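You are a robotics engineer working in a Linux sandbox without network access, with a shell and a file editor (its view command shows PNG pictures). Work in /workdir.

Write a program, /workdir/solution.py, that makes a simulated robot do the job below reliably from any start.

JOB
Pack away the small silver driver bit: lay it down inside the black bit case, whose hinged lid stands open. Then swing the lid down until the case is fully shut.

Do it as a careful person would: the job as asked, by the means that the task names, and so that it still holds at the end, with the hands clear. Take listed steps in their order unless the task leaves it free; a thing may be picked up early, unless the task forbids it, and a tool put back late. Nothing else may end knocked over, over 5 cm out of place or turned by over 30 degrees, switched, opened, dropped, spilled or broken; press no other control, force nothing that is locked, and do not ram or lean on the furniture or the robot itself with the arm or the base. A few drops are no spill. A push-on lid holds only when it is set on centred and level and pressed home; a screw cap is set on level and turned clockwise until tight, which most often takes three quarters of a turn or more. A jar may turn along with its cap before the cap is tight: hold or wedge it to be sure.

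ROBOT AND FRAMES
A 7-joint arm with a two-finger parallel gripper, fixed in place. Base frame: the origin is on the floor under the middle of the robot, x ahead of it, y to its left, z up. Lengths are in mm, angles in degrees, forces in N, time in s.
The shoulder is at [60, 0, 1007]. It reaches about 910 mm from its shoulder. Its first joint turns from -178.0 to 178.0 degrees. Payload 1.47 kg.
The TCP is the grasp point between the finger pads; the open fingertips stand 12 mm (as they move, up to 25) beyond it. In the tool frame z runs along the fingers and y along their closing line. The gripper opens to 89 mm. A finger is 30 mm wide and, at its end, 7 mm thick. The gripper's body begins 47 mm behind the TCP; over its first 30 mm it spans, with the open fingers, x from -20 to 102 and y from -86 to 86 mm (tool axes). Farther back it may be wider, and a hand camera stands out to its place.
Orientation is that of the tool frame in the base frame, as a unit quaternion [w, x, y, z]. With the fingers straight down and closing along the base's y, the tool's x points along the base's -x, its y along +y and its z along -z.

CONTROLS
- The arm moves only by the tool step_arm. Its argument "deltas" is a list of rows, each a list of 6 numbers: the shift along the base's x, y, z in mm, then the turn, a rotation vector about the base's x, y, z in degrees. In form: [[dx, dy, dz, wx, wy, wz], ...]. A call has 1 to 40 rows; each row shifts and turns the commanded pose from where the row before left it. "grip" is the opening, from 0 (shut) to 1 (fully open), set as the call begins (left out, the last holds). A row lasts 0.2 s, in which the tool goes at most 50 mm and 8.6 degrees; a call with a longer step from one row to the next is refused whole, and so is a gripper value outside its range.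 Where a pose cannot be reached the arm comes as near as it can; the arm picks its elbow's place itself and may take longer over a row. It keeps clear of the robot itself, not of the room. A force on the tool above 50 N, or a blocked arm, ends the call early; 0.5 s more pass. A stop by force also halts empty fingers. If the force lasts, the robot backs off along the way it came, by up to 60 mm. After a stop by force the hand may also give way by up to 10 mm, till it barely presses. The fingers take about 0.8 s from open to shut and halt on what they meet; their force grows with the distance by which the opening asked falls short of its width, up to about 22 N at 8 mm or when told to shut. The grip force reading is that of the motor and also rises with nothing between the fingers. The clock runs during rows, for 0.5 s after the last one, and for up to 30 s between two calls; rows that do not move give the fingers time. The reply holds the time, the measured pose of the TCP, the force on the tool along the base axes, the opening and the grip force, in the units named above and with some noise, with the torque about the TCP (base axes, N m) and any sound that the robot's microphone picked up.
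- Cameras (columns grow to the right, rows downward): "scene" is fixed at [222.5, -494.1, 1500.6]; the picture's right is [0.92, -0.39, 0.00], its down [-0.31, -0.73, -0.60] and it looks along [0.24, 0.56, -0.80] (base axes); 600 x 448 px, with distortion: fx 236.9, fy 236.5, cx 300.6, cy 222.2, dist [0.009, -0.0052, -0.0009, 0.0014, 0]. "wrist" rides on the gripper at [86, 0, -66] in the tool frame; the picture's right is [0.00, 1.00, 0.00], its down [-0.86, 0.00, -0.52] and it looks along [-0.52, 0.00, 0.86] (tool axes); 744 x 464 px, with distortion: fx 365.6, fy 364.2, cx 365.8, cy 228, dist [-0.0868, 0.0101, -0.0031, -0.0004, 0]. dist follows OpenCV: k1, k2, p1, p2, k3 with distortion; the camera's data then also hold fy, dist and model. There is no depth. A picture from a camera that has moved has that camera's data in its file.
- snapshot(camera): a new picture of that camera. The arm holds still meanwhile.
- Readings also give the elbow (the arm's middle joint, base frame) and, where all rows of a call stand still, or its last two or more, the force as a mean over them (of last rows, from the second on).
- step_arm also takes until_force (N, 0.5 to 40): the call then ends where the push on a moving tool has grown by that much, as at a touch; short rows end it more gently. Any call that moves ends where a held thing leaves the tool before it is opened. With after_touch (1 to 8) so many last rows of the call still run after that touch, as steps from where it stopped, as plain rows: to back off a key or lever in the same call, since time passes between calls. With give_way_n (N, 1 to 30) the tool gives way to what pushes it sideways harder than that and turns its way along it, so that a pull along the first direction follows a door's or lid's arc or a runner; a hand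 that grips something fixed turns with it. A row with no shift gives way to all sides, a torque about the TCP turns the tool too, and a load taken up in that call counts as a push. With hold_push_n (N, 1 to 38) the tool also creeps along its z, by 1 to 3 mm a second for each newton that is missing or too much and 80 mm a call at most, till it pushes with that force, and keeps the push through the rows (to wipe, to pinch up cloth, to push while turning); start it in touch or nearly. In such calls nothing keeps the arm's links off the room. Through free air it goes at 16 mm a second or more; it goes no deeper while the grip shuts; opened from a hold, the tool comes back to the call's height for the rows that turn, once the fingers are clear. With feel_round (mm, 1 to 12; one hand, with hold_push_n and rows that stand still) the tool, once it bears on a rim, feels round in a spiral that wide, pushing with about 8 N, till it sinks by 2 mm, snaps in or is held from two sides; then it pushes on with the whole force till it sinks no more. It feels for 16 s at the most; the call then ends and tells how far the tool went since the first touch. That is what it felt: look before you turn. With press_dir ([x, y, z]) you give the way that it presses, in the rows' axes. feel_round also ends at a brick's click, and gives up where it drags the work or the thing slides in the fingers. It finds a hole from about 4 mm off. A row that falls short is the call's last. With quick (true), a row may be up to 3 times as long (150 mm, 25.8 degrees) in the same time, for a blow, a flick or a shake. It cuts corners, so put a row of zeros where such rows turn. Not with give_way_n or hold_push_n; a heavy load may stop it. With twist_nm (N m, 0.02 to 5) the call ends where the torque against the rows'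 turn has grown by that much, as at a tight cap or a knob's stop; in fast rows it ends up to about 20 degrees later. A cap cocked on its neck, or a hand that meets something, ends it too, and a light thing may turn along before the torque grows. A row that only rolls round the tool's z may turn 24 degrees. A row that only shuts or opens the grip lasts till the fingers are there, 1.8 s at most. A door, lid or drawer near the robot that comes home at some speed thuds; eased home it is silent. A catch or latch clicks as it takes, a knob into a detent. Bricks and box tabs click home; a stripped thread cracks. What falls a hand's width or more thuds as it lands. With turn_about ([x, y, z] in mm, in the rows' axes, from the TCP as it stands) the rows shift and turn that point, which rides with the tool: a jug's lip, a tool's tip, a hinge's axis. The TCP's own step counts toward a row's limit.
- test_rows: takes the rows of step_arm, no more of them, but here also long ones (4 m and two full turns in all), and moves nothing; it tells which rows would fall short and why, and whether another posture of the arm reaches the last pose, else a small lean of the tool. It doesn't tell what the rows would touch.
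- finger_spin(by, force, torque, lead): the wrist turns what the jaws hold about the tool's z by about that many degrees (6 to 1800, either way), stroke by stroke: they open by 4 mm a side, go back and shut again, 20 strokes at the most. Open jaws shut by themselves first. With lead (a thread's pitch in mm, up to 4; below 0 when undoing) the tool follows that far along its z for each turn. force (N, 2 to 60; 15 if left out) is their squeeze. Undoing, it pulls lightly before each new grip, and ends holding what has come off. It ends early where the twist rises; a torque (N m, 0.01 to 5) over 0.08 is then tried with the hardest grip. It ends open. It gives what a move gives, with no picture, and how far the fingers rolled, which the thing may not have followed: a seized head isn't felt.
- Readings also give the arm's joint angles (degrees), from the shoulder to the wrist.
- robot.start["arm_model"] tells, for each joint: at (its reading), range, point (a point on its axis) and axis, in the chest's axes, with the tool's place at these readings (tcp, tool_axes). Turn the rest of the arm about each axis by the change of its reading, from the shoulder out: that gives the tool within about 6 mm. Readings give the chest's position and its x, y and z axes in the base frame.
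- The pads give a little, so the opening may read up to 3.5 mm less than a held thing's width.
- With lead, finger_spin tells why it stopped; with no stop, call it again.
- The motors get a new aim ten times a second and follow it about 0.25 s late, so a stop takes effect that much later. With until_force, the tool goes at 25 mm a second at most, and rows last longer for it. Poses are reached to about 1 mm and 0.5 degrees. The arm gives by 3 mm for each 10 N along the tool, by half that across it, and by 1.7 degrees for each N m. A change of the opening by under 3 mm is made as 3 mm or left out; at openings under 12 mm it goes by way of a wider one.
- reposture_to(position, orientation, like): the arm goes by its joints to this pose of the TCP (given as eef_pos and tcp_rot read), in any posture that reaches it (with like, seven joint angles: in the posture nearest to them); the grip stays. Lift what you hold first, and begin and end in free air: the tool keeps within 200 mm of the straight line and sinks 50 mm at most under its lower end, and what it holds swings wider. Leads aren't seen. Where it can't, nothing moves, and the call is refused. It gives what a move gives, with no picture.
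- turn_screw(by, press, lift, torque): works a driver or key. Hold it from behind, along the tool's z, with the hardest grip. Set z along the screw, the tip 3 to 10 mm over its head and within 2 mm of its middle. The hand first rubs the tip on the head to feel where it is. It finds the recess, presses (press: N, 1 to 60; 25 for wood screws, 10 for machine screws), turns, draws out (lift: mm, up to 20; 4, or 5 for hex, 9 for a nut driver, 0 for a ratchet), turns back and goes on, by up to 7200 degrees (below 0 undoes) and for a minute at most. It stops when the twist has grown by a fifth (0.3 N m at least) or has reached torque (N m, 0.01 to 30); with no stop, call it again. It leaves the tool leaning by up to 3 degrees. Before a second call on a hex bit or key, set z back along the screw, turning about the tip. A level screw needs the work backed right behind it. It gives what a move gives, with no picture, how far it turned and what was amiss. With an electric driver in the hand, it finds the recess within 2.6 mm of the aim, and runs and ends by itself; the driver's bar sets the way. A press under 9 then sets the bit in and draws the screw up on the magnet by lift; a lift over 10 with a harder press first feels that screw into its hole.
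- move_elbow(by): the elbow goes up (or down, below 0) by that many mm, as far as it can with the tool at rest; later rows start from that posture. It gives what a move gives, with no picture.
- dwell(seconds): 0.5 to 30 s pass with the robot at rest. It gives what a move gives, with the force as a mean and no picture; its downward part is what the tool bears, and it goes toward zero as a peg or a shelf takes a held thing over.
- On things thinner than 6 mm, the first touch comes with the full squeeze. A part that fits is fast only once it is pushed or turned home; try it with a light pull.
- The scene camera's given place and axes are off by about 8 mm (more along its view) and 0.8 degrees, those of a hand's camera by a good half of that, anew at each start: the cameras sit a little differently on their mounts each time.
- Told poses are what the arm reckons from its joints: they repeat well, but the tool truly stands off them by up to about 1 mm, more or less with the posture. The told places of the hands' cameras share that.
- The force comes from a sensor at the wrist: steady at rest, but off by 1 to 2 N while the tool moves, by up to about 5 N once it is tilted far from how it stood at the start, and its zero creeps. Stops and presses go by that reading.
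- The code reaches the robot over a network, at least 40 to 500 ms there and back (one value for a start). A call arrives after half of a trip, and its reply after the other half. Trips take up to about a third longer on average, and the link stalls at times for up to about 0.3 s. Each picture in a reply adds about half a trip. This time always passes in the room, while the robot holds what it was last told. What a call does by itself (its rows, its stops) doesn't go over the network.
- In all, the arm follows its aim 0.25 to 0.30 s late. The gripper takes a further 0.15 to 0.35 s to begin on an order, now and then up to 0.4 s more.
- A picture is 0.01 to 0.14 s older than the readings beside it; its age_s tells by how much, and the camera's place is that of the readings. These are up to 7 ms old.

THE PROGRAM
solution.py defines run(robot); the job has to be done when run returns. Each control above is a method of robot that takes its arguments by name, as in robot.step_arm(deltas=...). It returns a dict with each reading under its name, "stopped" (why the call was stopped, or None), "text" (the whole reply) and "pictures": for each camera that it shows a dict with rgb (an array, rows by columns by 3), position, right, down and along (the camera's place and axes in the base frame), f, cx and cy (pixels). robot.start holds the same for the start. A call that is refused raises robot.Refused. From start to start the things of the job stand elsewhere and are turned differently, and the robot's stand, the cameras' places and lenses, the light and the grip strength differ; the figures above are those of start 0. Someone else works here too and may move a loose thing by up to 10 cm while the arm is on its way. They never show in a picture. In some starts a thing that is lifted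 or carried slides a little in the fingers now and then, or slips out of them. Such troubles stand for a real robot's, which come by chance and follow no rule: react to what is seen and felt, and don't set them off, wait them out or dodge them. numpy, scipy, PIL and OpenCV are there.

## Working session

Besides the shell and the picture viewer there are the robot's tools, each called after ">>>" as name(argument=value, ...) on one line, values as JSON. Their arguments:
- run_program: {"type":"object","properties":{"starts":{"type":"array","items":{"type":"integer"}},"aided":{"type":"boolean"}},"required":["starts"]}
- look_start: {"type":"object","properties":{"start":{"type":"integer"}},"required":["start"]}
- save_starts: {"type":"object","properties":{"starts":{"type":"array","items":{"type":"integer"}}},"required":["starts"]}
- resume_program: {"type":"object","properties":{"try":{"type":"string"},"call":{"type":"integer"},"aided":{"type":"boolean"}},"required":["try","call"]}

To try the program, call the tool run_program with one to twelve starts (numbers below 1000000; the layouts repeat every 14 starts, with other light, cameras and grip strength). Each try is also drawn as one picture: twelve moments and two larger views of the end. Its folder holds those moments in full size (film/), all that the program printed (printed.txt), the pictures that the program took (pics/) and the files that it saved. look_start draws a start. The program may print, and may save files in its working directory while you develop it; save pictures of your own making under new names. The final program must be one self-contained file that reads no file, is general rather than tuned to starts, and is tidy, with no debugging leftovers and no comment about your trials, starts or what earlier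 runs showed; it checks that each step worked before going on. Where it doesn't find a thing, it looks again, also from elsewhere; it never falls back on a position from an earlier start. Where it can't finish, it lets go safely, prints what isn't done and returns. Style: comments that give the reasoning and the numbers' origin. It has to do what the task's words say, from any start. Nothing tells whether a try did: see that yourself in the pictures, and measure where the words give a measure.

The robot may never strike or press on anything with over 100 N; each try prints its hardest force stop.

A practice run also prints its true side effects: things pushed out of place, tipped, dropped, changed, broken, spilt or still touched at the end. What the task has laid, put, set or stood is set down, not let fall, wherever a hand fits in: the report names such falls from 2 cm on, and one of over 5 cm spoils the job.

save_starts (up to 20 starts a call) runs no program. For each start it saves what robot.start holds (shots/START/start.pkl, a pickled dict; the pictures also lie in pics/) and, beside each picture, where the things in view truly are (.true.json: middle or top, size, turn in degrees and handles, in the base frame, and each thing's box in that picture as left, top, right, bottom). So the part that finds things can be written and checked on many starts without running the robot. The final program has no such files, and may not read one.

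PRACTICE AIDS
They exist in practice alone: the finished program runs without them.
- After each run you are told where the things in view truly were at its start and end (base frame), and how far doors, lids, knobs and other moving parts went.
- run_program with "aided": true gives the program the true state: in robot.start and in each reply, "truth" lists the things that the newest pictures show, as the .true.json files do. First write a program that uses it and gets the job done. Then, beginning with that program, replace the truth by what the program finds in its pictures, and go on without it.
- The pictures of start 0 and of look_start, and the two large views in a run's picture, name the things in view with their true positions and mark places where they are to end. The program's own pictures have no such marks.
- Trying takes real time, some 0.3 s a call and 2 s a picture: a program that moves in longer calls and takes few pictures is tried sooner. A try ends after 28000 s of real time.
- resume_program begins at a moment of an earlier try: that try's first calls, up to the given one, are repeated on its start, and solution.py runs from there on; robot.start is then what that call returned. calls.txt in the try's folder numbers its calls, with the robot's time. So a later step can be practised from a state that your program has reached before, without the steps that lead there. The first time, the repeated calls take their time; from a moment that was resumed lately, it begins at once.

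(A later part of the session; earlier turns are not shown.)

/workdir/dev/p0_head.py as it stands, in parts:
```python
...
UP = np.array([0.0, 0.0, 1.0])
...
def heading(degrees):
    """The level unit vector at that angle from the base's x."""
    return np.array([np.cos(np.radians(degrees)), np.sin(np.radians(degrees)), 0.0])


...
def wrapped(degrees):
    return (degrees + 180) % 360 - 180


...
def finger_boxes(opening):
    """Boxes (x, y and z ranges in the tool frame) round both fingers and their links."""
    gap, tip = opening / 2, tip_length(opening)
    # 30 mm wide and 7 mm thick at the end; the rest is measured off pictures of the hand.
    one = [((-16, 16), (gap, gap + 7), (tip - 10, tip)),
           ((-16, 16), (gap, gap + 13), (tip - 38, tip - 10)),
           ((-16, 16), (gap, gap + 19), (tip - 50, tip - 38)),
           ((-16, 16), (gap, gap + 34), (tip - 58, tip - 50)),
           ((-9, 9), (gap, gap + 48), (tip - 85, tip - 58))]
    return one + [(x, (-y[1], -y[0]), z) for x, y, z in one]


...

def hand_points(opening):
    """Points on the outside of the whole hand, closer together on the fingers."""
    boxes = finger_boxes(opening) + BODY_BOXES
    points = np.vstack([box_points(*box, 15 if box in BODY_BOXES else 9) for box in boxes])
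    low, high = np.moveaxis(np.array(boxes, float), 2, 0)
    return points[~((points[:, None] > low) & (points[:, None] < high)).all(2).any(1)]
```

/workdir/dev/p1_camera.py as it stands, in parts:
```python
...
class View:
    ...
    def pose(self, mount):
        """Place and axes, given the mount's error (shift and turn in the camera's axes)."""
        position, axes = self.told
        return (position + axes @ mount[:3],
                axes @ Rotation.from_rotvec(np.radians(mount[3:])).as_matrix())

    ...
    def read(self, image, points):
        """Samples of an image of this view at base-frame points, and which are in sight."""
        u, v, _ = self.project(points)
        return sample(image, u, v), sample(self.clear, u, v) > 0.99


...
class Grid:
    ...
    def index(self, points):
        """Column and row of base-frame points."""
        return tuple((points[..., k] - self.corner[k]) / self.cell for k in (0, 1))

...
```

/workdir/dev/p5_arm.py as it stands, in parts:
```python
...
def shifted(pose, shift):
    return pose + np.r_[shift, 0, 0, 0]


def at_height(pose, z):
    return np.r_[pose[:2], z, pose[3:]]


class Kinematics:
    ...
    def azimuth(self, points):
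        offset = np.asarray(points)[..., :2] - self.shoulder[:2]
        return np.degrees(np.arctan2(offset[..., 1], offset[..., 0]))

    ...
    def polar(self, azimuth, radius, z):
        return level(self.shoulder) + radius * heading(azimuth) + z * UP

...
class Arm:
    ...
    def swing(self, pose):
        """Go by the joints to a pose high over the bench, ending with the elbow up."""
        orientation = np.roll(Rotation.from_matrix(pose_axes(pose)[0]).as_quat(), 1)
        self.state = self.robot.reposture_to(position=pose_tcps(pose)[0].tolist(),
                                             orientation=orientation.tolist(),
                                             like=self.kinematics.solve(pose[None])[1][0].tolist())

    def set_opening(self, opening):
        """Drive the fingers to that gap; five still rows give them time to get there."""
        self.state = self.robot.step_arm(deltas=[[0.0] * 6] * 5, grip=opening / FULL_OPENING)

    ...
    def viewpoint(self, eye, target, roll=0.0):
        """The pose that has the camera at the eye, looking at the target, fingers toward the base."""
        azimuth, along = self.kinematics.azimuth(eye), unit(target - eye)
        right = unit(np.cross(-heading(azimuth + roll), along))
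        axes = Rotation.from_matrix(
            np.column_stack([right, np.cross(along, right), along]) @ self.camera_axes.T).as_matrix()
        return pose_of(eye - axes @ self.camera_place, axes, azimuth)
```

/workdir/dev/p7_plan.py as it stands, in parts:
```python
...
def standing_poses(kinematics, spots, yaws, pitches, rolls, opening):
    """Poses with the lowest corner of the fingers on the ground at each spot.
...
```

>>> run_program(starts=[8], aided=true)

```text
start 8: the program ran to its end; ended at 109 s after 85 calls; force stops 0; side effects: none; picture: runs/010_start8/film.png
truly, at the start (base frame, mm): driver bit middle [621.0, -190.0, 918.0], turned -165.0 degrees; bit case top [671.0, 40.0, 919.0], turned 91.0 degrees; bit case lid middle [614.0, 38.0, 1016.0], turned to 90.1 degrees (shut 0.0, open 105.0); spray trigger middle [660.0, -323.0, 1155.0], turned to -0.0 degrees (shut 0.0, open 20.0); spray bottle middle [660.0, -362.0, 1062.0], turned -90.0 degrees; battery pack middle [702.0, -192.0, 990.0], turned -95.0 degrees
truly, at the end (base frame, mm): bit case top [671.0, 40.0, 919.0], turned 91.0 degrees; bit case lid middle [614.0, 38.0, 1016.0], turned to 90.1 degrees (shut 0.0, open 105.0); timber wedge middle [740.0, 307.0, 944.0], turned -86.0 degrees; bit case middle [671.0, 40.0, 940.0], turned 91.0 degrees; hand sander middle [880.0, 256.0, 984.0], turned -85.0 degrees; battery charger middle [840.0, -44.0, 944.0], turned -90.0 degrees; steel bench weight middle [920.0, 459.0, 1016.0], turned -90.0 degrees; dowel box lid middle [920.0, 459.0, 983.0], turned -96.0 degrees; dowel box middle [920.0, 459.0, 945.0], turned -96.0 degrees
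truly, parts that move: bit case lid turns from 0 (shut) to 105 (open) degrees: 90.1 at the start, 90.1 to 90.1 on the way, 90.1 at the end; spray trigger turns from 0 (shut) to 20 (open) degrees: -0 at the start, -0 to -0 on the way, -0 at the end; pack five release button slides from 0 (shut) to 4 (open) mm: -0 at the start, -0 to -0 on the way, -0 at the end; pack four release button slides from 0 (shut) to 4 (open) mm: -0 at the start, -0 to -0 on the way, -0 at the end
14.5
[ 6.303e+02  2.399e+02  9.151e+02  9.020e+01  2.000e-01 -1.000e-01] stopped in row 7: the force on the tool changed by as much as was asked; the commanded pose now lies on the row's line, as far along as the tool got clock: 12.4
eef_pos: [630.3, 239.8, 940.1]
tcp_rot: [-0.001, 0.706, 0.708, 0.002]
contact_force: [-0.4, -0.4, 0.6]
wrist_torque: [0.05, 0.0, 0.0]
grip_width: 14.5
finger_force: 0.5
joint angles: [21.3, 30.5, 1.9, 79.8, -0.9, 69.6, -66.9]
elbow: [239.9, 72.0, 1233.0]
joints allow a turn about the tool's z of: [260.0, -120.0]
chest position: [0.1, -0.1, 1007.0]
chest axes: [[1.0, 0.0, 0.0], [0.0, 1.0, 0.0], [0.0, 0.0, 1.0]]
stopped in row 7: the force on the tool changed by as much as was asked; the commanded pose now lies on the row's line, as far along as the tool got
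612 False -0.2 0.4 [-0.1, -0.5, 0.6]
609 False -0.0 0.5 [-0.2, 0.0, 0.2]
606 False -0.2 0.2 [0.2, -0.1, 0.3]
603 False -0.0 0.8 [-0.1, -0.3, 0.9]
600 False -0.4 0.2 [-0.3, -0.3, 0.6]
597 False -0.0 0.0 [0.5, -0.4, 0.3]
594 False -0.2 0.6 [-0.3, -0.4, 0.1]
591 False -0.3 0.4 [-0.2, -0.4, 0.6]
588 False -0.3 0.5 [0.0, -0.1, 0.4]
585 False 7.3 -0.3 [-1.1, -0.4, -0.1]
582 False 7.8 0.2 [0.0, -0.3, 0.8]
579 False 7.9 0.9 [-0.3, 0.0, 0.8]
576 True 35.9 -0.0 [0.1, -0.2, 0.2]
573 False 45.2 0.7 [-0.7, -0.7, 0.2]
570 False 48.2 0.5 [-1.1, -0.3, 0.9]
567 False 52.0 0.5 [-0.5, -0.4, 0.1]
564 False 55.5 -0.1 [-0.2, -0.4, -0.2]
561 False 56.7 -0.1 [-0.5, -0.3, 0.5]
558 False 57.7 0.4 [-0.1, -0.2, 0.1]
555 False 59.3 -0.0 [-0.3, -0.2, 0.3]
552 False 60.1 -0.4 [-0.3, -0.3, 0.2]
549 False 61.7 -0.1 [-0.1, -0.1, 0.0]
546 False 62.5 0.0 [-0.3, -0.3, 0.3]
543 False 63.2 0.7 [-0.6, -0.3, 0.0]
540 True 91.2 0.2 [0.0, -0.1, -0.2]
537 True 119.4 0.1 [0.0, -0.3, -0.3]
```

```bash
cat > /workdir/solution.py <<'E'
import glob,pickle
for f in sorted(glob.glob('/workdir/dev/p[0-5]_*.py')): exec(compile(open(f).read(),f,'exec'))
def run(robot):
    a=Arm(robot);k=a.kinematics
    a.swing(np.r_[k.polar(0,350,1290),0,0,0])
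    a.set_opening(15)
    def probe(x,yaw,z0,z1,y=225):
        a.go(np.r_[x,y,z0,yaw,0,0],step=25)
        ok=a.go(np.r_[x,y,z1,yaw,0,0],guard=2.0,step=4)
        p=a.pose
        a.go(np.r_[x,y,min(z0,p[2]+15),yaw,0,0],step=25)
        return ok,p
    for yaw,ds in ((0,(13,15,17,19,22,26,30,35,40,48,56,62,70,80,90,100,106,112)),(180,(13,15,17,19,22,26,30,35,40,45,50,54,58))):
        a.swing(np.r_[540,225,1130,yaw,0,0]);z=915;out=[]
        for d in ds:
            ok,p=probe(600.5-d,yaw,z+8,max(z-75,915-135));z=p[2]
            out.append((d,ok,round(915-float(z))))
        print(yaw,out)
        a.go(at_height(a.pose,1130),step=25)
E
```

```text
(no output)
```

>>> run_program(starts=[8])

```text
start 8: the program ran to its end; ended at 139 s after 99 calls; force stops 0; side effects: none; picture: runs/011_start8/film.png
truly, at the start (base frame, mm): driver bit middle [621.0, -190.0, 918.0], turned -165.0 degrees; bit case top [671.0, 40.0, 919.0], turned 91.0 degrees; bit case lid middle [614.0, 38.0, 1016.0], turned to 90.1 degrees (shut 0.0, open 105.0); spray trigger middle [660.0, -323.0, 1155.0], turned to -0.0 degrees (shut 0.0, open 20.0); spray bottle middle [660.0, -362.0, 1062.0], turned -90.0 degrees; battery pack middle [702.0, -192.0, 990.0], turned -95.0 degrees
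truly, at the end (base frame, mm): driver bit middle [621.0, -190.0, 918.0], turned -165.0 degrees; bit case lid middle [614.0, 38.0, 1016.0], turned to 90.1 degrees (shut 0.0, open 105.0); timber wedge middle [740.0, 307.0, 944.0], turned -86.0 degrees; bit case middle [671.0, 40.0, 940.0], turned 91.0 degrees; hand sander middle [880.0, 256.0, 984.0], turned -85.0 degrees; pack five release button middle [707.0, -139.0, 982.0], slid to -0.0 (shut 0.0, open 4.0)
truly, parts that move: bit case lid turns from 0 (shut) to 105 (open) degrees: 90.1 at the start, 90.1 to 90.1 on the way, 90.1 at the end; spray trigger turns from 0 (shut) to 20 (open) degrees: -0 at the start, -0 to -0 on the way, -0 at the end; pack five release button slides from 0 (shut) to 4 (open) mm: -0 at the start, -0 to -0 on the way, -0 at the end; pack four release button slides from 0 (shut) to 4 (open) mm: -0 at the start, -0 to -0 on the way, -0 at the end
0 [(13, False, 0), (15, False, 0), (17, False, 72), (19, False, 72), (22, False, 72), (26, False, 71), (30, False, 91), (35, False, 90), (40, False, 91), (48, False, 91), (56, False, 90), (62, False, 91), (70, False, 91), (80, False, 90), (90, False, 90), (100, False, 95), (106, False, 106), (112, True, 136)]
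180 [(13, False, 0), (15, False, 0), (17, False, 72), (19, False, 75), (22, False, 84), (26, False, 107), (30, False, 107), (35, False, 107), (40, False, 107), (45, False, 107), (50, False, 107), (54, False, 107), (58, True, 134)]
```

```bash
cd /workdir/dev; python3 - <<'E'
s=open('p0_head.py').read()
i=s.index('    # 30 mm wide and 7 mm thick');j=s.index('def hand_points')
s=s[:i]+'''    # 30 mm wide and 7 mm thick at the end; the rest is the hand's profile, felt against an edge.
    one = [((-15, 15), (gap, gap + 7), (tip - 7.5, tip)),
           ((-16, 16), (gap, gap + 17), (tip - 44, tip - 7.5)),
           ((-16, 16), (gap, gap + 23), (tip - 50, tip - 44)),
           ((-16, 16), (gap, gap + 29), (tip - 56, tip - 50)),
           ((-16, 16), (gap, gap + 41), (tip - 60, tip - 56)),
           ((-10, 10), (gap, gap + 52), (tip - 85, tip - 60))]
    return one + [(x, (-y[1], -y[0]), z) for x, y, z in one]


# Behind the fingers, measured likewise and off pictures: the gripper's body, the
# box on its back, the camera and its stalk, the cable plug and the wrist's tube.
BODY_BOXES = [((-22, 28), (-50, 50), (-82, -47)),
              ((-37, 37), (-49, 49), (-150, -82)),
              ((-56, -22), (-18, 18), (-118, -82)),
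              ((62, 107), (-23, 23), (-100, -64)),
              ((35, 66), (-8, 8), (-122, -86)),
              ((-12, 12), (-52, -35), (-170, -145)),
              ((-40, 40), (-40, 40), (-290, -150))]


'''+s[j:]
open('p0_head.py','w').write(s)
E
cat > /workdir/solution.py <<'E'
import glob,pickle
for f in sorted(glob.glob('/workdir/dev/p[0-7]_*.py')): exec(compile(open(f).read(),f,'exec'))
def run(robot):
    a=Arm(robot);k=a.kinematics;T={}
    def tr():
        r=robot.snapshot(camera='wrist')
        for t in r['truth']:T[t['name']+('_in' if 'top' in t else '')]=t
        return T.get('driver bit')
    a.swing(np.r_[k.polar(-40,350,1290),-40,0,0])
    a.swing(a.viewpoint(k.polar(-40,570,1370),k.polar(-40,570,900)));b=tr();print(b)
    for n,(pitch,roll,back) in enumerate(((0,0,0),(0,0,1.5),(10,0,0),(-20,0,0),(0,6,0),(0,-10,0),(0,14,0),(0,14,-1),(0,0,3))):
      for rep in range(2):
        b=tr();c=np.array(b['centre'])-6.5*heading(b['yaw']);c[2]=915
        yaw=b['yaw']
        if abs(wrapped(yaw-k.azimuth(c)))>90:yaw+=180
        A=lambda x:np.array([float(x)])
        ps,ok=standing_poses(k,c[None],A(yaw),A(pitch),A(roll),16);p=ps[0]
        if n==0 and rep==0:
            a.swing(at_height(p,1180));a.set_opening(16)
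        a.go(shifted(p,UP*20),step=20)
        b2=tr()
        if np.linalg.norm(np.array(b2['centre'])-b['centre'])<2:break
        print('moved',b2)
      a.set_opening(16)
      a.go(shifted(p,-UP*6),guard=2.5,step=4);z=a.pose[2]-p[2]
      if back:a.go(shifted(a.pose,UP*back))
      p0=a.pose
      a.set_opening(0);w=a.opening;f=a.state['contact_force'];b0=tr()
      ok=a.go(shifted(p0,UP*18));b1=tr();w1=a.opening
      a.go(shifted(p0,[15,0,18]),shifted(p0,[0,0,18]),step=30);b2=tr()
      print((pitch,roll,back),'touch',round(z,1),'w',w,w1,a.opening,f,a.state['finger_force'],ok,[(x['centre'],x['yaw'],x['tilt']) for x in (b,b0,b1,b2)])
      a.go(shifted(p0,-UP*6),guard=2.5,step=4);print('   down',round(a.pose[2]-p0[2],1));a.set_opening(14);a.go(shifted(p0,UP*20))
E
```

```text
(no output)
```

>>> run_program(starts=[7,21], aided=true)

```text
start 7: the program ran to its end; ended at 173 s after 134 calls; force stops 0; side effects: none; picture: runs/012_start7/film.png
truly, at the start (base frame, mm): driver bit middle [434.0, -377.0, 918.0], turned -133.0 degrees; bit case top [603.0, -384.0, 919.0], turned 131.0 degrees; bit case lid middle [561.0, -421.0, 1016.0], turned to 90.1 degrees (shut 0.0, open 105.0); timber wedge middle [705.0, -200.0, 944.0], turned -131.0 degrees; bit case middle [603.0, -384.0, 940.0], turned 131.0 degrees; pack five release button middle [366.0, -492.0, 982.0], slid to -0.0 (shut 0.0, open 4.0); pack four release button middle [357.0, -487.0, 948.0], slid to -0.0 (shut 0.0, open 4.0)
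truly, at the end (base frame, mm): driver bit middle [427.0, -370.0, 918.0], turned -133.0 degrees; bit case top [603.0, -384.0, 919.0], turned 131.0 degrees; bit case lid middle [572.0, -411.0, 1016.0], turned to 72.5 degrees (shut 0.0, open 105.0); pack five release button middle [366.0, -492.0, 982.0], slid to -0.0 (shut 0.0, open 4.0); pack four release button middle [357.0, -487.0, 948.0], slid to -0.0 (shut 0.0, open 4.0); bit case middle [603.0, -384.0, 940.0], turned 131.0 degrees; battery charger middle [527.0, -519.0, 944.0], turned -135.0 degrees; battery pack middle [326.0, -526.0, 990.0], turned -140.0 degrees; battery pack middle [322.0, -527.0, 940.0], turned -131.0 degrees; timber wedge middle [705.0, -200.0, 944.0], turned -131.0 degrees; drill guide middle [686.0, -566.0, 974.0], turned -135.0 degrees; hand sander middle [768.0, -335.0, 984.0], turned -130.0 degrees; pencil cup middle [590.0, -683.0, 955.0], turned -135.0 degrees; spray bottle middle [175.0, -617.0, 1062.0], turned -135.0 degrees
truly, parts that move: bit case lid turns from 0 (shut) to 105 (open) degrees: 90.1 at the start, 72.5 to 90.1 on the way, 72.5 at the end; pack five release button slides from 0 (shut) to 4 (open) mm: -0 at the start, -0 to -0 on the way, -0 at the end; pack four release button slides from 0 (shut) to 4 (open) mm: -0 at the start, -0 to -0 on the way, -0 at the end; spray trigger turns from 0 (shut) to 20 (open) degrees: -0 at the start, -0 to -0 on the way, -0 at the end
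{'name': 'driver bit', 'centre': [434.0, -377.0, 918.0], 'size': [50.0, 7.0, 6.0], 'yaw': -133.0, 'tilt': 0, 'foot_top_z': [915.0, 921.0]}
(0, 0, 0) touch 0.6 w 7.3 7.3 7.3 [-0.1, 0.1, 0.3] 28.2 True [([434.0, -377.0, 918.0], -133.0, 0), ([434.0, -377.0, 919.0], -133.0, 5), ([434.0, -377.0, 936.0], -133.0, 5), ([434.0, -376.0, 936.0], -133.0, 5)]
   down -0.3
(0, 0, 1.5) touch 0.6 w 6.4 6.4 6.4 [-0.4, 0.2, 0.8] 26.6 True [([433.0, -377.0, 918.0], -133.0, 0), ([433.0, -376.0, 919.0], -133.0, 17), ([433.0, -376.0, 937.0], -133.0, 18), ([433.0, -377.0, 937.0], -133.0, 18)]
   down 0.4
(10, 0, 0) touch 0.6 w 6.4 6.4 6.4 [-0.3, 0.3, 0.6] 27.2 True [([434.0, -377.0, 918.0], -133.0, 0), ([434.0, -377.0, 919.0], -133.0, 30), ([434.0, -377.0, 936.0], -133.0, 30), ([435.0, -377.0, 936.0], -133.0, 30)]
   down 0.1
(-20, 0, 0) touch 0.7 w 7.3 7.3 7.3 [0.1, 0.1, 0.2] 27.7 True [([433.0, -376.0, 918.0], -133.0, 60), ([433.0, -376.0, 918.0], -133.0, 60), ([433.0, -376.0, 936.0], -133.0, 60), ([433.0, -376.0, 936.0], -133.0, 60)]
   down -0.2
(0, 6, 0) touch 0.4 w 5.9 0.0 0.0 [0.4, 0.2, 1.3] 21.7 False [([433.0, -376.0, 918.0], -133.0, 60), ([433.0, -376.0, 918.0], -133.0, 59), ([432.0, -375.0, 918.0], -133.0, 120), ([432.0, -375.0, 918.0], -133.0, 120)]
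   down 4.1
(0, -10, 0) touch 0.2 w 0.0 0.0 0.0 [-0.1, 0.8, 5.3] 22.8 False [([429.0, -372.0, 918.0], -133.0, 180), ([428.0, -371.0, 918.0], -133.0, 144), ([426.0, -370.0, 918.0], -133.0, 120), ([426.0, -370.0, 918.0], -133.0, 120)]
   down 2.5
(0, 14, 0) touch 0.0 w 0.0 0.0 0.0 [-1.0, 0.8, 3.9] 22.7 True [([423.0, -367.0, 918.0], -133.0, 60), ([424.0, -367.0, 918.0], -133.0, 60), ([424.0, -367.0, 918.0], -133.0, 60), ([424.0, -367.0, 918.0], -133.0, 60)]
   down 2.3
(0, 14, -1) touch 0.2 w 0.0 0.0 0.0 [-1.4, 1.5, 6.1] 22.9 False [([421.0, -365.0, 918.0], -133.0, 0), ([422.0, -366.0, 918.0], -133.0, 6), ([422.0, -366.0, 918.0], -133.0, 0), ([422.0, -366.0, 918.0], -133.0, 0)]
   down 1.9
(0, 0, 3) touch 0.5 w 0.0 0.0 0.0 [-0.4, 0.3, 4.1] 23.0 True [([423.0, -367.0, 918.0], -133.0, 0), ([425.0, -368.0, 918.0], -133.0, 0), ([424.0, -368.0, 918.0], -133.0, 0), ([424.0, -368.0, 918.0], -133.0, 0)]
   down 1.9

start 21: the program ran to its end; ended at 160 s after 134 calls; force stops 0; side effects: none; picture: runs/012_start21/film.png
truly, at the start (base frame, mm): driver bit middle [434.0, -377.0, 918.0], turned -133.0 degrees; bit case top [603.0, -384.0, 919.0], turned 131.0 degrees; bit case lid middle [561.0, -421.0, 1016.0], turned to 90.1 degrees (shut 0.0, open 105.0); pack five release button middle [366.0, -492.0, 982.0], slid to -0.0 (shut 0.0, open 4.0); pack four release button middle [357.0, -487.0, 948.0], slid to -0.0 (shut 0.0, open 4.0); battery pack middle [326.0, -526.0, 990.0], turned -140.0 degrees; spray trigger middle [203.0, -589.0, 1155.0], turned to -0.0 degrees (shut 0.0, open 20.0); bit case middle [603.0, -384.0, 940.0], turned 131.0 degrees; battery pack middle [322.0, -527.0, 940.0], turned -131.0 degrees; battery charger middle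 [527.0, -519.0, 944.0], turned -135.0 degrees; timber wedge middle [705.0, -200.0, 944.0], turned -131.0 degrees
truly, at the end (base frame, mm): driver bit middle [437.0, -381.0, 918.0], turned -134.0 degrees; bit case top [603.0, -384.0, 919.0], turned 131.0 degrees; bit case lid middle [573.0, -410.0, 1015.0], turned to 71.5 degrees (shut 0.0, open 105.0); pack five release button middle [366.0, -492.0, 982.0], slid to -0.0 (shut 0.0, open 4.0); pack four release button middle [357.0, -487.0, 948.0], slid to -0.0 (shut 0.0, open 4.0); bit case middle [603.0, -384.0, 940.0], turned 131.0 degrees; battery charger middle [527.0, -519.0, 944.0], turned -135.0 degrees; battery pack middle [326.0, -526.0, 990.0], turned -140.0 degrees; battery pack middle [322.0, -527.0, 940.0], turned -131.0 degrees; timber wedge middle [705.0, -200.0, 944.0], turned -131.0 degrees; drill guide middle [686.0, -566.0, 974.0], turned -135.0 degrees; hand sander middle [768.0, -335.0, 984.0], turned -130.0 degrees; pencil cup middle [590.0, -683.0, 955.0], turned -135.0 degrees; flat carpenter pencil middle [590.0, -683.0, 1007.0], turned -135.0 degrees; spray bottle middle [175.0, -617.0, 1062.0], turned -135.0 degrees; spray trigger middle [203.0, -589.0, 1155.0], turned to -0.0 degrees (shut 0.0, open 20.0)
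truly, parts that move: bit case lid turns from 0 (shut) to 105 (open) degrees: 90.1 at the start, 71.5 to 90.1 on the way, 71.5 at the end; pack five release button slides from 0 (shut) to 4 (open) mm: -0 at the start, -0 to -0 on the way, -0 at the end; pack four release button slides from 0 (shut) to 4 (open) mm: -0 at the start, -0 to -0 on the way, -0 at the end; spray trigger turns from 0 (shut) to 20 (open) degrees: -0 at the start, -0 to -0 on the way, -0 at the end
{'name': 'driver bit', 'centre': [434.0, -377.0, 918.0], 'size': [50.0, 7.0, 6.0], 'yaw': -133.0, 'tilt': 0, 'foot_top_z': [915.0, 921.0]}
(0, 0, 0) touch 0.5 w 7.2 7.2 7.2 [0.3, -0.1, -0.1] 27.8 True [([434.0, -377.0, 918.0], -133.0, 0), ([434.0, -377.0, 918.0], -133.0, 1), ([434.0, -377.0, 937.0], -133.0, 1), ([434.0, -376.0, 936.0], -133.0, 1)]
   down -0.2
(0, 0, 1.5) touch 0.5 w 6.0 6.0 6.0 [0.5, -0.4, 2.1] 26.6 True [([433.0, -377.0, 918.0], -133.0, 0), ([433.0, -376.0, 918.0], -133.0, 10), ([433.0, -377.0, 935.0], -133.0, 11), ([433.0, -376.0, 936.0], -133.0, 11)]
   down 0.8
(10, 0, 0) touch 0.5 w 7.2 7.2 7.2 [0.0, 0.0, -0.1] 27.6 True [([433.0, -377.0, 918.0], -133.0, 0), ([433.0, -377.0, 918.0], -133.0, 0), ([433.0, -377.0, 936.0], -133.0, 0), ([433.0, -377.0, 936.0], -133.0, 0)]
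   down -0.4
(-20, 0, 0) touch 0.4 w 7.2 7.2 7.2 [0.6, -0.6, 0.1] 28.1 True [([432.0, -377.0, 918.0], -133.0, 60), ([432.0, -377.0, 918.0], -134.0, 60), ([432.0, -377.0, 936.0], -134.0, 60), ([433.0, -377.0, 936.0], -134.0, 60)]
   down -0.3
(0, 6, 0) touch 0.2 w 0.0 0.0 0.0 [0.5, -0.9, 4.6] 22.4 False [([433.0, -377.0, 918.0], -134.0, 60), ([434.0, -379.0, 918.0], -134.0, 61), ([434.0, -379.0, 918.0], -134.0, 60), ([434.0, -379.0, 918.0], -134.0, 60)]
   down 3.6
(0, -10, 0) touch 0.1 w 0.0 0.0 0.0 [1.2, -1.0, 3.3] 22.3 False [([434.0, -379.0, 918.0], -134.0, 60), ([434.0, -379.0, 918.0], -134.0, 63), ([434.0, -379.0, 918.0], -134.0, 60), ([434.0, -379.0, 918.0], -134.0, 60)]
   down 3.2
(0, 14, 0) touch 0.1 w 0.0 0.0 0.0 [0.0, -0.6, 2.9] 21.9 True [([434.0, -379.0, 918.0], -134.0, 60), ([435.0, -380.0, 918.0], -134.0, 63), ([435.0, -380.0, 918.0], -134.0, 60), ([435.0, -380.0, 918.0], -134.0, 60)]
   down 1.8
(0, 14, -1) touch 0.0 w 0.0 0.0 0.0 [-0.4, -0.5, 6.9] 23.0 False [([433.0, -377.0, 918.0], -134.0, 120), ([431.0, -376.0, 918.0], -134.0, 155), ([430.0, -375.0, 918.0], -134.0, 180), ([430.0, -375.0, 918.0], -134.0, 180)]
   down 3.2
(0, 0, 3) touch 0.4 w 0.0 0.0 0.0 [-0.2, -0.1, 2.9] 22.8 True [([431.0, -376.0, 918.0], -134.0, 180), ([434.0, -379.0, 918.0], -134.0, 120), ([434.0, -379.0, 918.0], -134.0, 120), ([434.0, -379.0, 918.0], -134.0, 120)]
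   down 2.2
```

```bash
cd /workdir; python3 - <<'E'
s=open('solution.py').read()
s=s.replace("((0,0,0),(0,0,1.5),(10,0,0),(-20,0,0),(0,6,0),(0,-10,0),(0,14,0),(0,14,-1),(0,0,3))","((0,0,-1),(0,3,-1),(0,-4,-1),(0,5,-1.5),(0,-6,-2),(0,7,-2.5),(0,-8,-3),(14,5,-2),(-14,-7,-2.5),(30,0,-1))")
s=s.replace("[(x['centre'],x['yaw'],x['tilt']) for x in (b,b0,b1,b2)]","[(x['centre'][2],x['tilt']) for x in (b,b0,b1,b2)]")
s=s.replace("if back:a.go(shifted(a.pose,UP*back))","if back:a.go(shifted(a.pose,UP*back));print('  pre',a.state['contact_force'])")
open('solution.py','w').write(s)
E
```

```text
(no output)
```

>>> run_program(starts=[35,49], aided=true)

```text
start 35: the program ran to its end; ended at 243 s after 156 calls; force stops 0; side effects: none; picture: runs/013_start35/film.png
truly, at the start (base frame, mm): driver bit middle [434.0, -377.0, 918.0], turned -133.0 degrees; bit case top [603.0, -384.0, 919.0], turned 131.0 degrees; bit case lid middle [561.0, -421.0, 1016.0], turned to 90.1 degrees (shut 0.0, open 105.0)
truly, at the end (base frame, mm): driver bit middle [438.0, -383.0, 918.0], turned -134.0 degrees; bit case lid middle [608.0, -388.0, 972.0], turned to -0.0 degrees (shut 0.0, open 105.0); pack five release button middle [366.0, -492.0, 982.0], slid to -0.0 (shut 0.0, open 4.0); pack four release button middle [357.0, -487.0, 948.0], slid to -0.0 (shut 0.0, open 4.0); bit case middle [608.0, -388.0, 940.0], turned 133.0 degrees; battery charger middle [527.0, -519.0, 944.0], turned -135.0 degrees; battery pack middle [326.0, -526.0, 990.0], turned -140.0 degrees; battery pack middle [322.0, -527.0, 940.0], turned -131.0 degrees; timber wedge middle [705.0, -200.0, 944.0], turned -131.0 degrees; drill guide middle [686.0, -566.0,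 974.0], turned -135.0 degrees; hand sander middle [768.0, -335.0, 984.0], turned -130.0 degrees; pencil cup middle [590.0, -683.0, 955.0], turned -135.0 degrees; flat carpenter pencil middle [590.0, -683.0, 1007.0], turned -135.0 degrees; spray bottle middle [175.0, -617.0, 1062.0], turned -135.0 degrees
truly, parts that move: bit case lid turns from 0 (shut) to 105 (open) degrees: 90.1 at the start, -0 to 90.1 on the way, -0 at the end; spray trigger turns from 0 (shut) to 20 (open) degrees: -0 at the start, -0 to -0 on the way, -0 at the end; pack five release button slides from 0 (shut) to 4 (open) mm: -0 at the start, -0 to -0 on the way, -0 at the end; pack four release button slides from 0 (shut) to 4 (open) mm: -0 at the start, -0 to -0 on the way, -0 at the end
{'name': 'driver bit', 'centre': [434.0, -377.0, 918.0], 'size': [50.0, 7.0, 6.0], 'yaw': -133.0, 'tilt': 0, 'foot_top_z': [915.0, 921.0]}
  pre [0.4, 0.1, 2.2]
(0, 0, -1) touch 0.4 w 7.2 7.2 7.2 [0.7, -0.3, 2.4] 26.9 True [(918.0, 0), (918.0, 0), (936.0, 0), (936.0, 0)]
   down 0.1
  pre [0.3, 0.0, 2.1]
(0, 3, -1) touch 0.2 w 7.2 7.2 7.2 [-0.2, 0.2, 1.5] 27.1 True [(918.0, 0), (918.0, 1), (936.0, 1), (936.0, 1)]
   down -0.4
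  pre [0.1, -0.1, 2.1]
(0, -4, -1) touch 0.2 w 7.2 7.2 7.2 [0.0, -0.2, 1.0] 26.8 True [(918.0, 0), (918.0, 2), (936.0, 2), (937.0, 2)]
   down -0.8
  pre [-0.5, 0.9, 3.3]
(0, 5, -1.5) touch 0.2 w 6.5 6.5 6.5 [-0.2, 0.3, 2.7] 26.3 True [(918.0, 0), (919.0, 23), (936.0, 23), (937.0, 23)]
   down -0.4
  pre [-0.1, 0.4, 2.8]
(0, -6, -2) touch 0.1 w 6.5 6.5 6.5 [0.5, 0.0, 2.4] 26.3 True [(918.0, 0), (919.0, 29), (937.0, 29), (937.0, 29)]
   down -0.8
  pre [-0.4, 0.4, 2.9]
(0, 7, -2.5) touch 0.1 w 6.5 6.5 6.5 [0.9, -0.6, 2.4] 26.5 True [(918.0, 0), (918.0, 7), (934.0, 11), (937.0, 11)]
   down 0.0
  pre [0.0, 0.0, 3.4]
(0, -8, -3) touch 0.1 w 6.5 6.5 6.5 [-0.1, 0.0, 4.1] 26.4 True [(918.0, 0), (918.0, 13), (934.0, 14), (937.0, 14)]
   down -0.2
  pre [0.6, 0.3, 1.3]
(14, 5, -2) touch 17.2 w 0.0 0.0 0.0 [0.3, 0.3, 2.1] 21.6 True [(918.0, 0), (918.0, 0), (918.0, 0), (918.0, 0)]
   down 0.3
  pre [-0.4, 0.4, 2.5]
(-14, -7, -2.5) touch 0.1 w 6.5 6.5 6.5 [0.7, -0.4, 2.4] 26.3 True [(918.0, 0), (918.0, 15), (936.0, 16), (936.0, 16)]
   down -0.7
  pre [0.1, 0.0, 2.1]
(30, 0, -1) touch 0.3 w 7.2 7.2 7.2 [1.1, -0.1, 1.8] 27.1 True [(918.0, 0), (918.0, 0), (936.0, 0), (936.0, 1)]
   down -0.4

start 49: the program ran to its end; ended at 188 s after 156 calls; force stops 0; side effects: none; picture: runs/013_start49/film.png
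truly, at the start (base frame, mm): driver bit middle [434.0, -377.0, 918.0], turned -133.0 degrees; bit case top [603.0, -384.0, 919.0], turned 131.0 degrees; bit case lid middle [561.0, -421.0, 1016.0], turned to 90.1 degrees (shut 0.0, open 105.0)
truly, at the end (base frame, mm): driver bit middle [437.0, -383.0, 918.0], turned -135.0 degrees; bit case lid middle [609.0, -389.0, 972.0], turned to -0.0 degrees (shut 0.0, open 105.0); pack five release button middle [366.0, -492.0, 982.0], slid to -0.0 (shut 0.0, open 4.0); pack four release button middle [356.0, -487.0, 948.0], slid to -0.0 (shut 0.0, open 4.0); bit case middle [609.0, -389.0, 940.0], turned 133.0 degrees; battery charger middle [527.0, -519.0, 944.0], turned -135.0 degrees; battery pack middle [326.0, -526.0, 990.0], turned -140.0 degrees; battery pack middle [322.0, -527.0, 940.0], turned -131.0 degrees; timber wedge middle [705.0, -200.0, 944.0], turned -131.0 degrees; drill guide middle [686.0, -566.0, 974.0], turned -135.0 degrees; hand sander middle [768.0, -335.0, 984.0], turned -130.0 degrees; pencil cup middle [590.0, -683.0, 955.0], turned -135.0 degrees; spray bottle middle [175.0, -617.0, 1062.0], turned -135.0 degrees
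truly, parts that move: bit case lid turns from 0 (shut) to 105 (open) degrees: 90.1 at the start, -0 to 90.1 on the way, -0 at the end; spray trigger turns from 0 (shut) to 20 (open) degrees: -0 at the start, -0 to -0 on the way, -0 at the end; pack five release button slides from 0 (shut) to 4 (open) mm: -0 at the start, -0 to -0 on the way, -0 at the end; pack four release button slides from 0 (shut) to 4 (open) mm: -0 at the start, -0 to -0 on the way, -0 at the end
{'name': 'driver bit', 'centre': [434.0, -377.0, 918.0], 'size': [50.0, 7.0, 6.0], 'yaw': -133.0, 'tilt': 0, 'foot_top_z': [915.0, 921.0]}
  pre [-0.1, -0.1, 2.0]
(0, 0, -1) touch 0.5 w 7.2 7.2 7.2 [0.4, -0.3, 1.8] 27.9 True [(918.0, 0), (918.0, 3), (936.0, 3), (937.0, 3)]
   down -0.3
  pre [0.1, 0.3, 2.3]
(0, 3, -1) touch 0.4 w 7.2 7.2 7.2 [-0.8, -0.5, 1.6] 28.1 True [(918.0, 0), (918.0, 5), (937.0, 5), (937.0, 6)]
   down -0.6
  pre [-0.7, 0.2, 2.3]
(0, -4, -1) touch 0.3 w 6.5 6.5 6.5 [-0.2, 0.1, 2.5] 27.2 True [(918.0, 0), (919.0, 27), (935.0, 27), (937.0, 27)]
   down -0.1
  pre [-0.6, 0.5, 3.4]
(0, 5, -1.5) touch 0.4 w 6.8 6.5 6.5 [-0.3, -0.3, 1.9] 27.2 True [(918.0, 0), (918.0, 6), (934.0, 32), (936.0, 32)]
   down 1.1
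  pre [-0.5, 0.4, 3.0]
(0, -6, -2) touch 0.3 w 6.8 6.5 6.5 [-0.4, 0.0, 3.4] 27.7 True [(918.0, 60), (918.0, 50), (934.0, 46), (936.0, 43)]
   down 0.2
  pre [-0.7, 0.7, 3.0]
(0, 7, -2.5) touch 0.5 w 6.8 6.5 6.5 [0.6, 0.0, 2.9] 27.2 True [(918.0, 60), (918.0, 68), (935.0, 74), (936.0, 74)]
   down -0.7
  pre [0.5, -0.1, 4.1]
(0, -8, -3) touch -0.0 w 6.5 6.5 6.5 [0.0, -0.3, 3.3] 27.4 True [(918.0, 60), (918.0, 50), (935.0, 46), (937.0, 47)]
   down -0.4
  pre [0.8, 0.3, 2.6]
(14, 5, -2) touch 18.6 w 0.0 0.0 0.0 [1.0, 0.6, 2.7] 22.5 True [(918.0, 60), (918.0, 60), (918.0, 60), (918.0, 60)]
   down 0.5
  pre [-0.7, 0.1, 3.2]
(-14, -7, -2.5) touch 0.3 w 6.5 6.5 6.5 [0.3, -0.6, 2.9] 27.6 True [(918.0, 60), (918.0, 46), (936.0, 44), (937.0, 44)]
   down -0.8
  pre [-0.2, -0.4, 2.8]
(30, 0, -1) touch 0.2 w 7.2 7.2 7.2 [0.3, -0.4, 2.0] 27.4 True [(918.0, 60), (918.0, 60), (935.0, 60), (937.0, 60)]
   down -0.1
```

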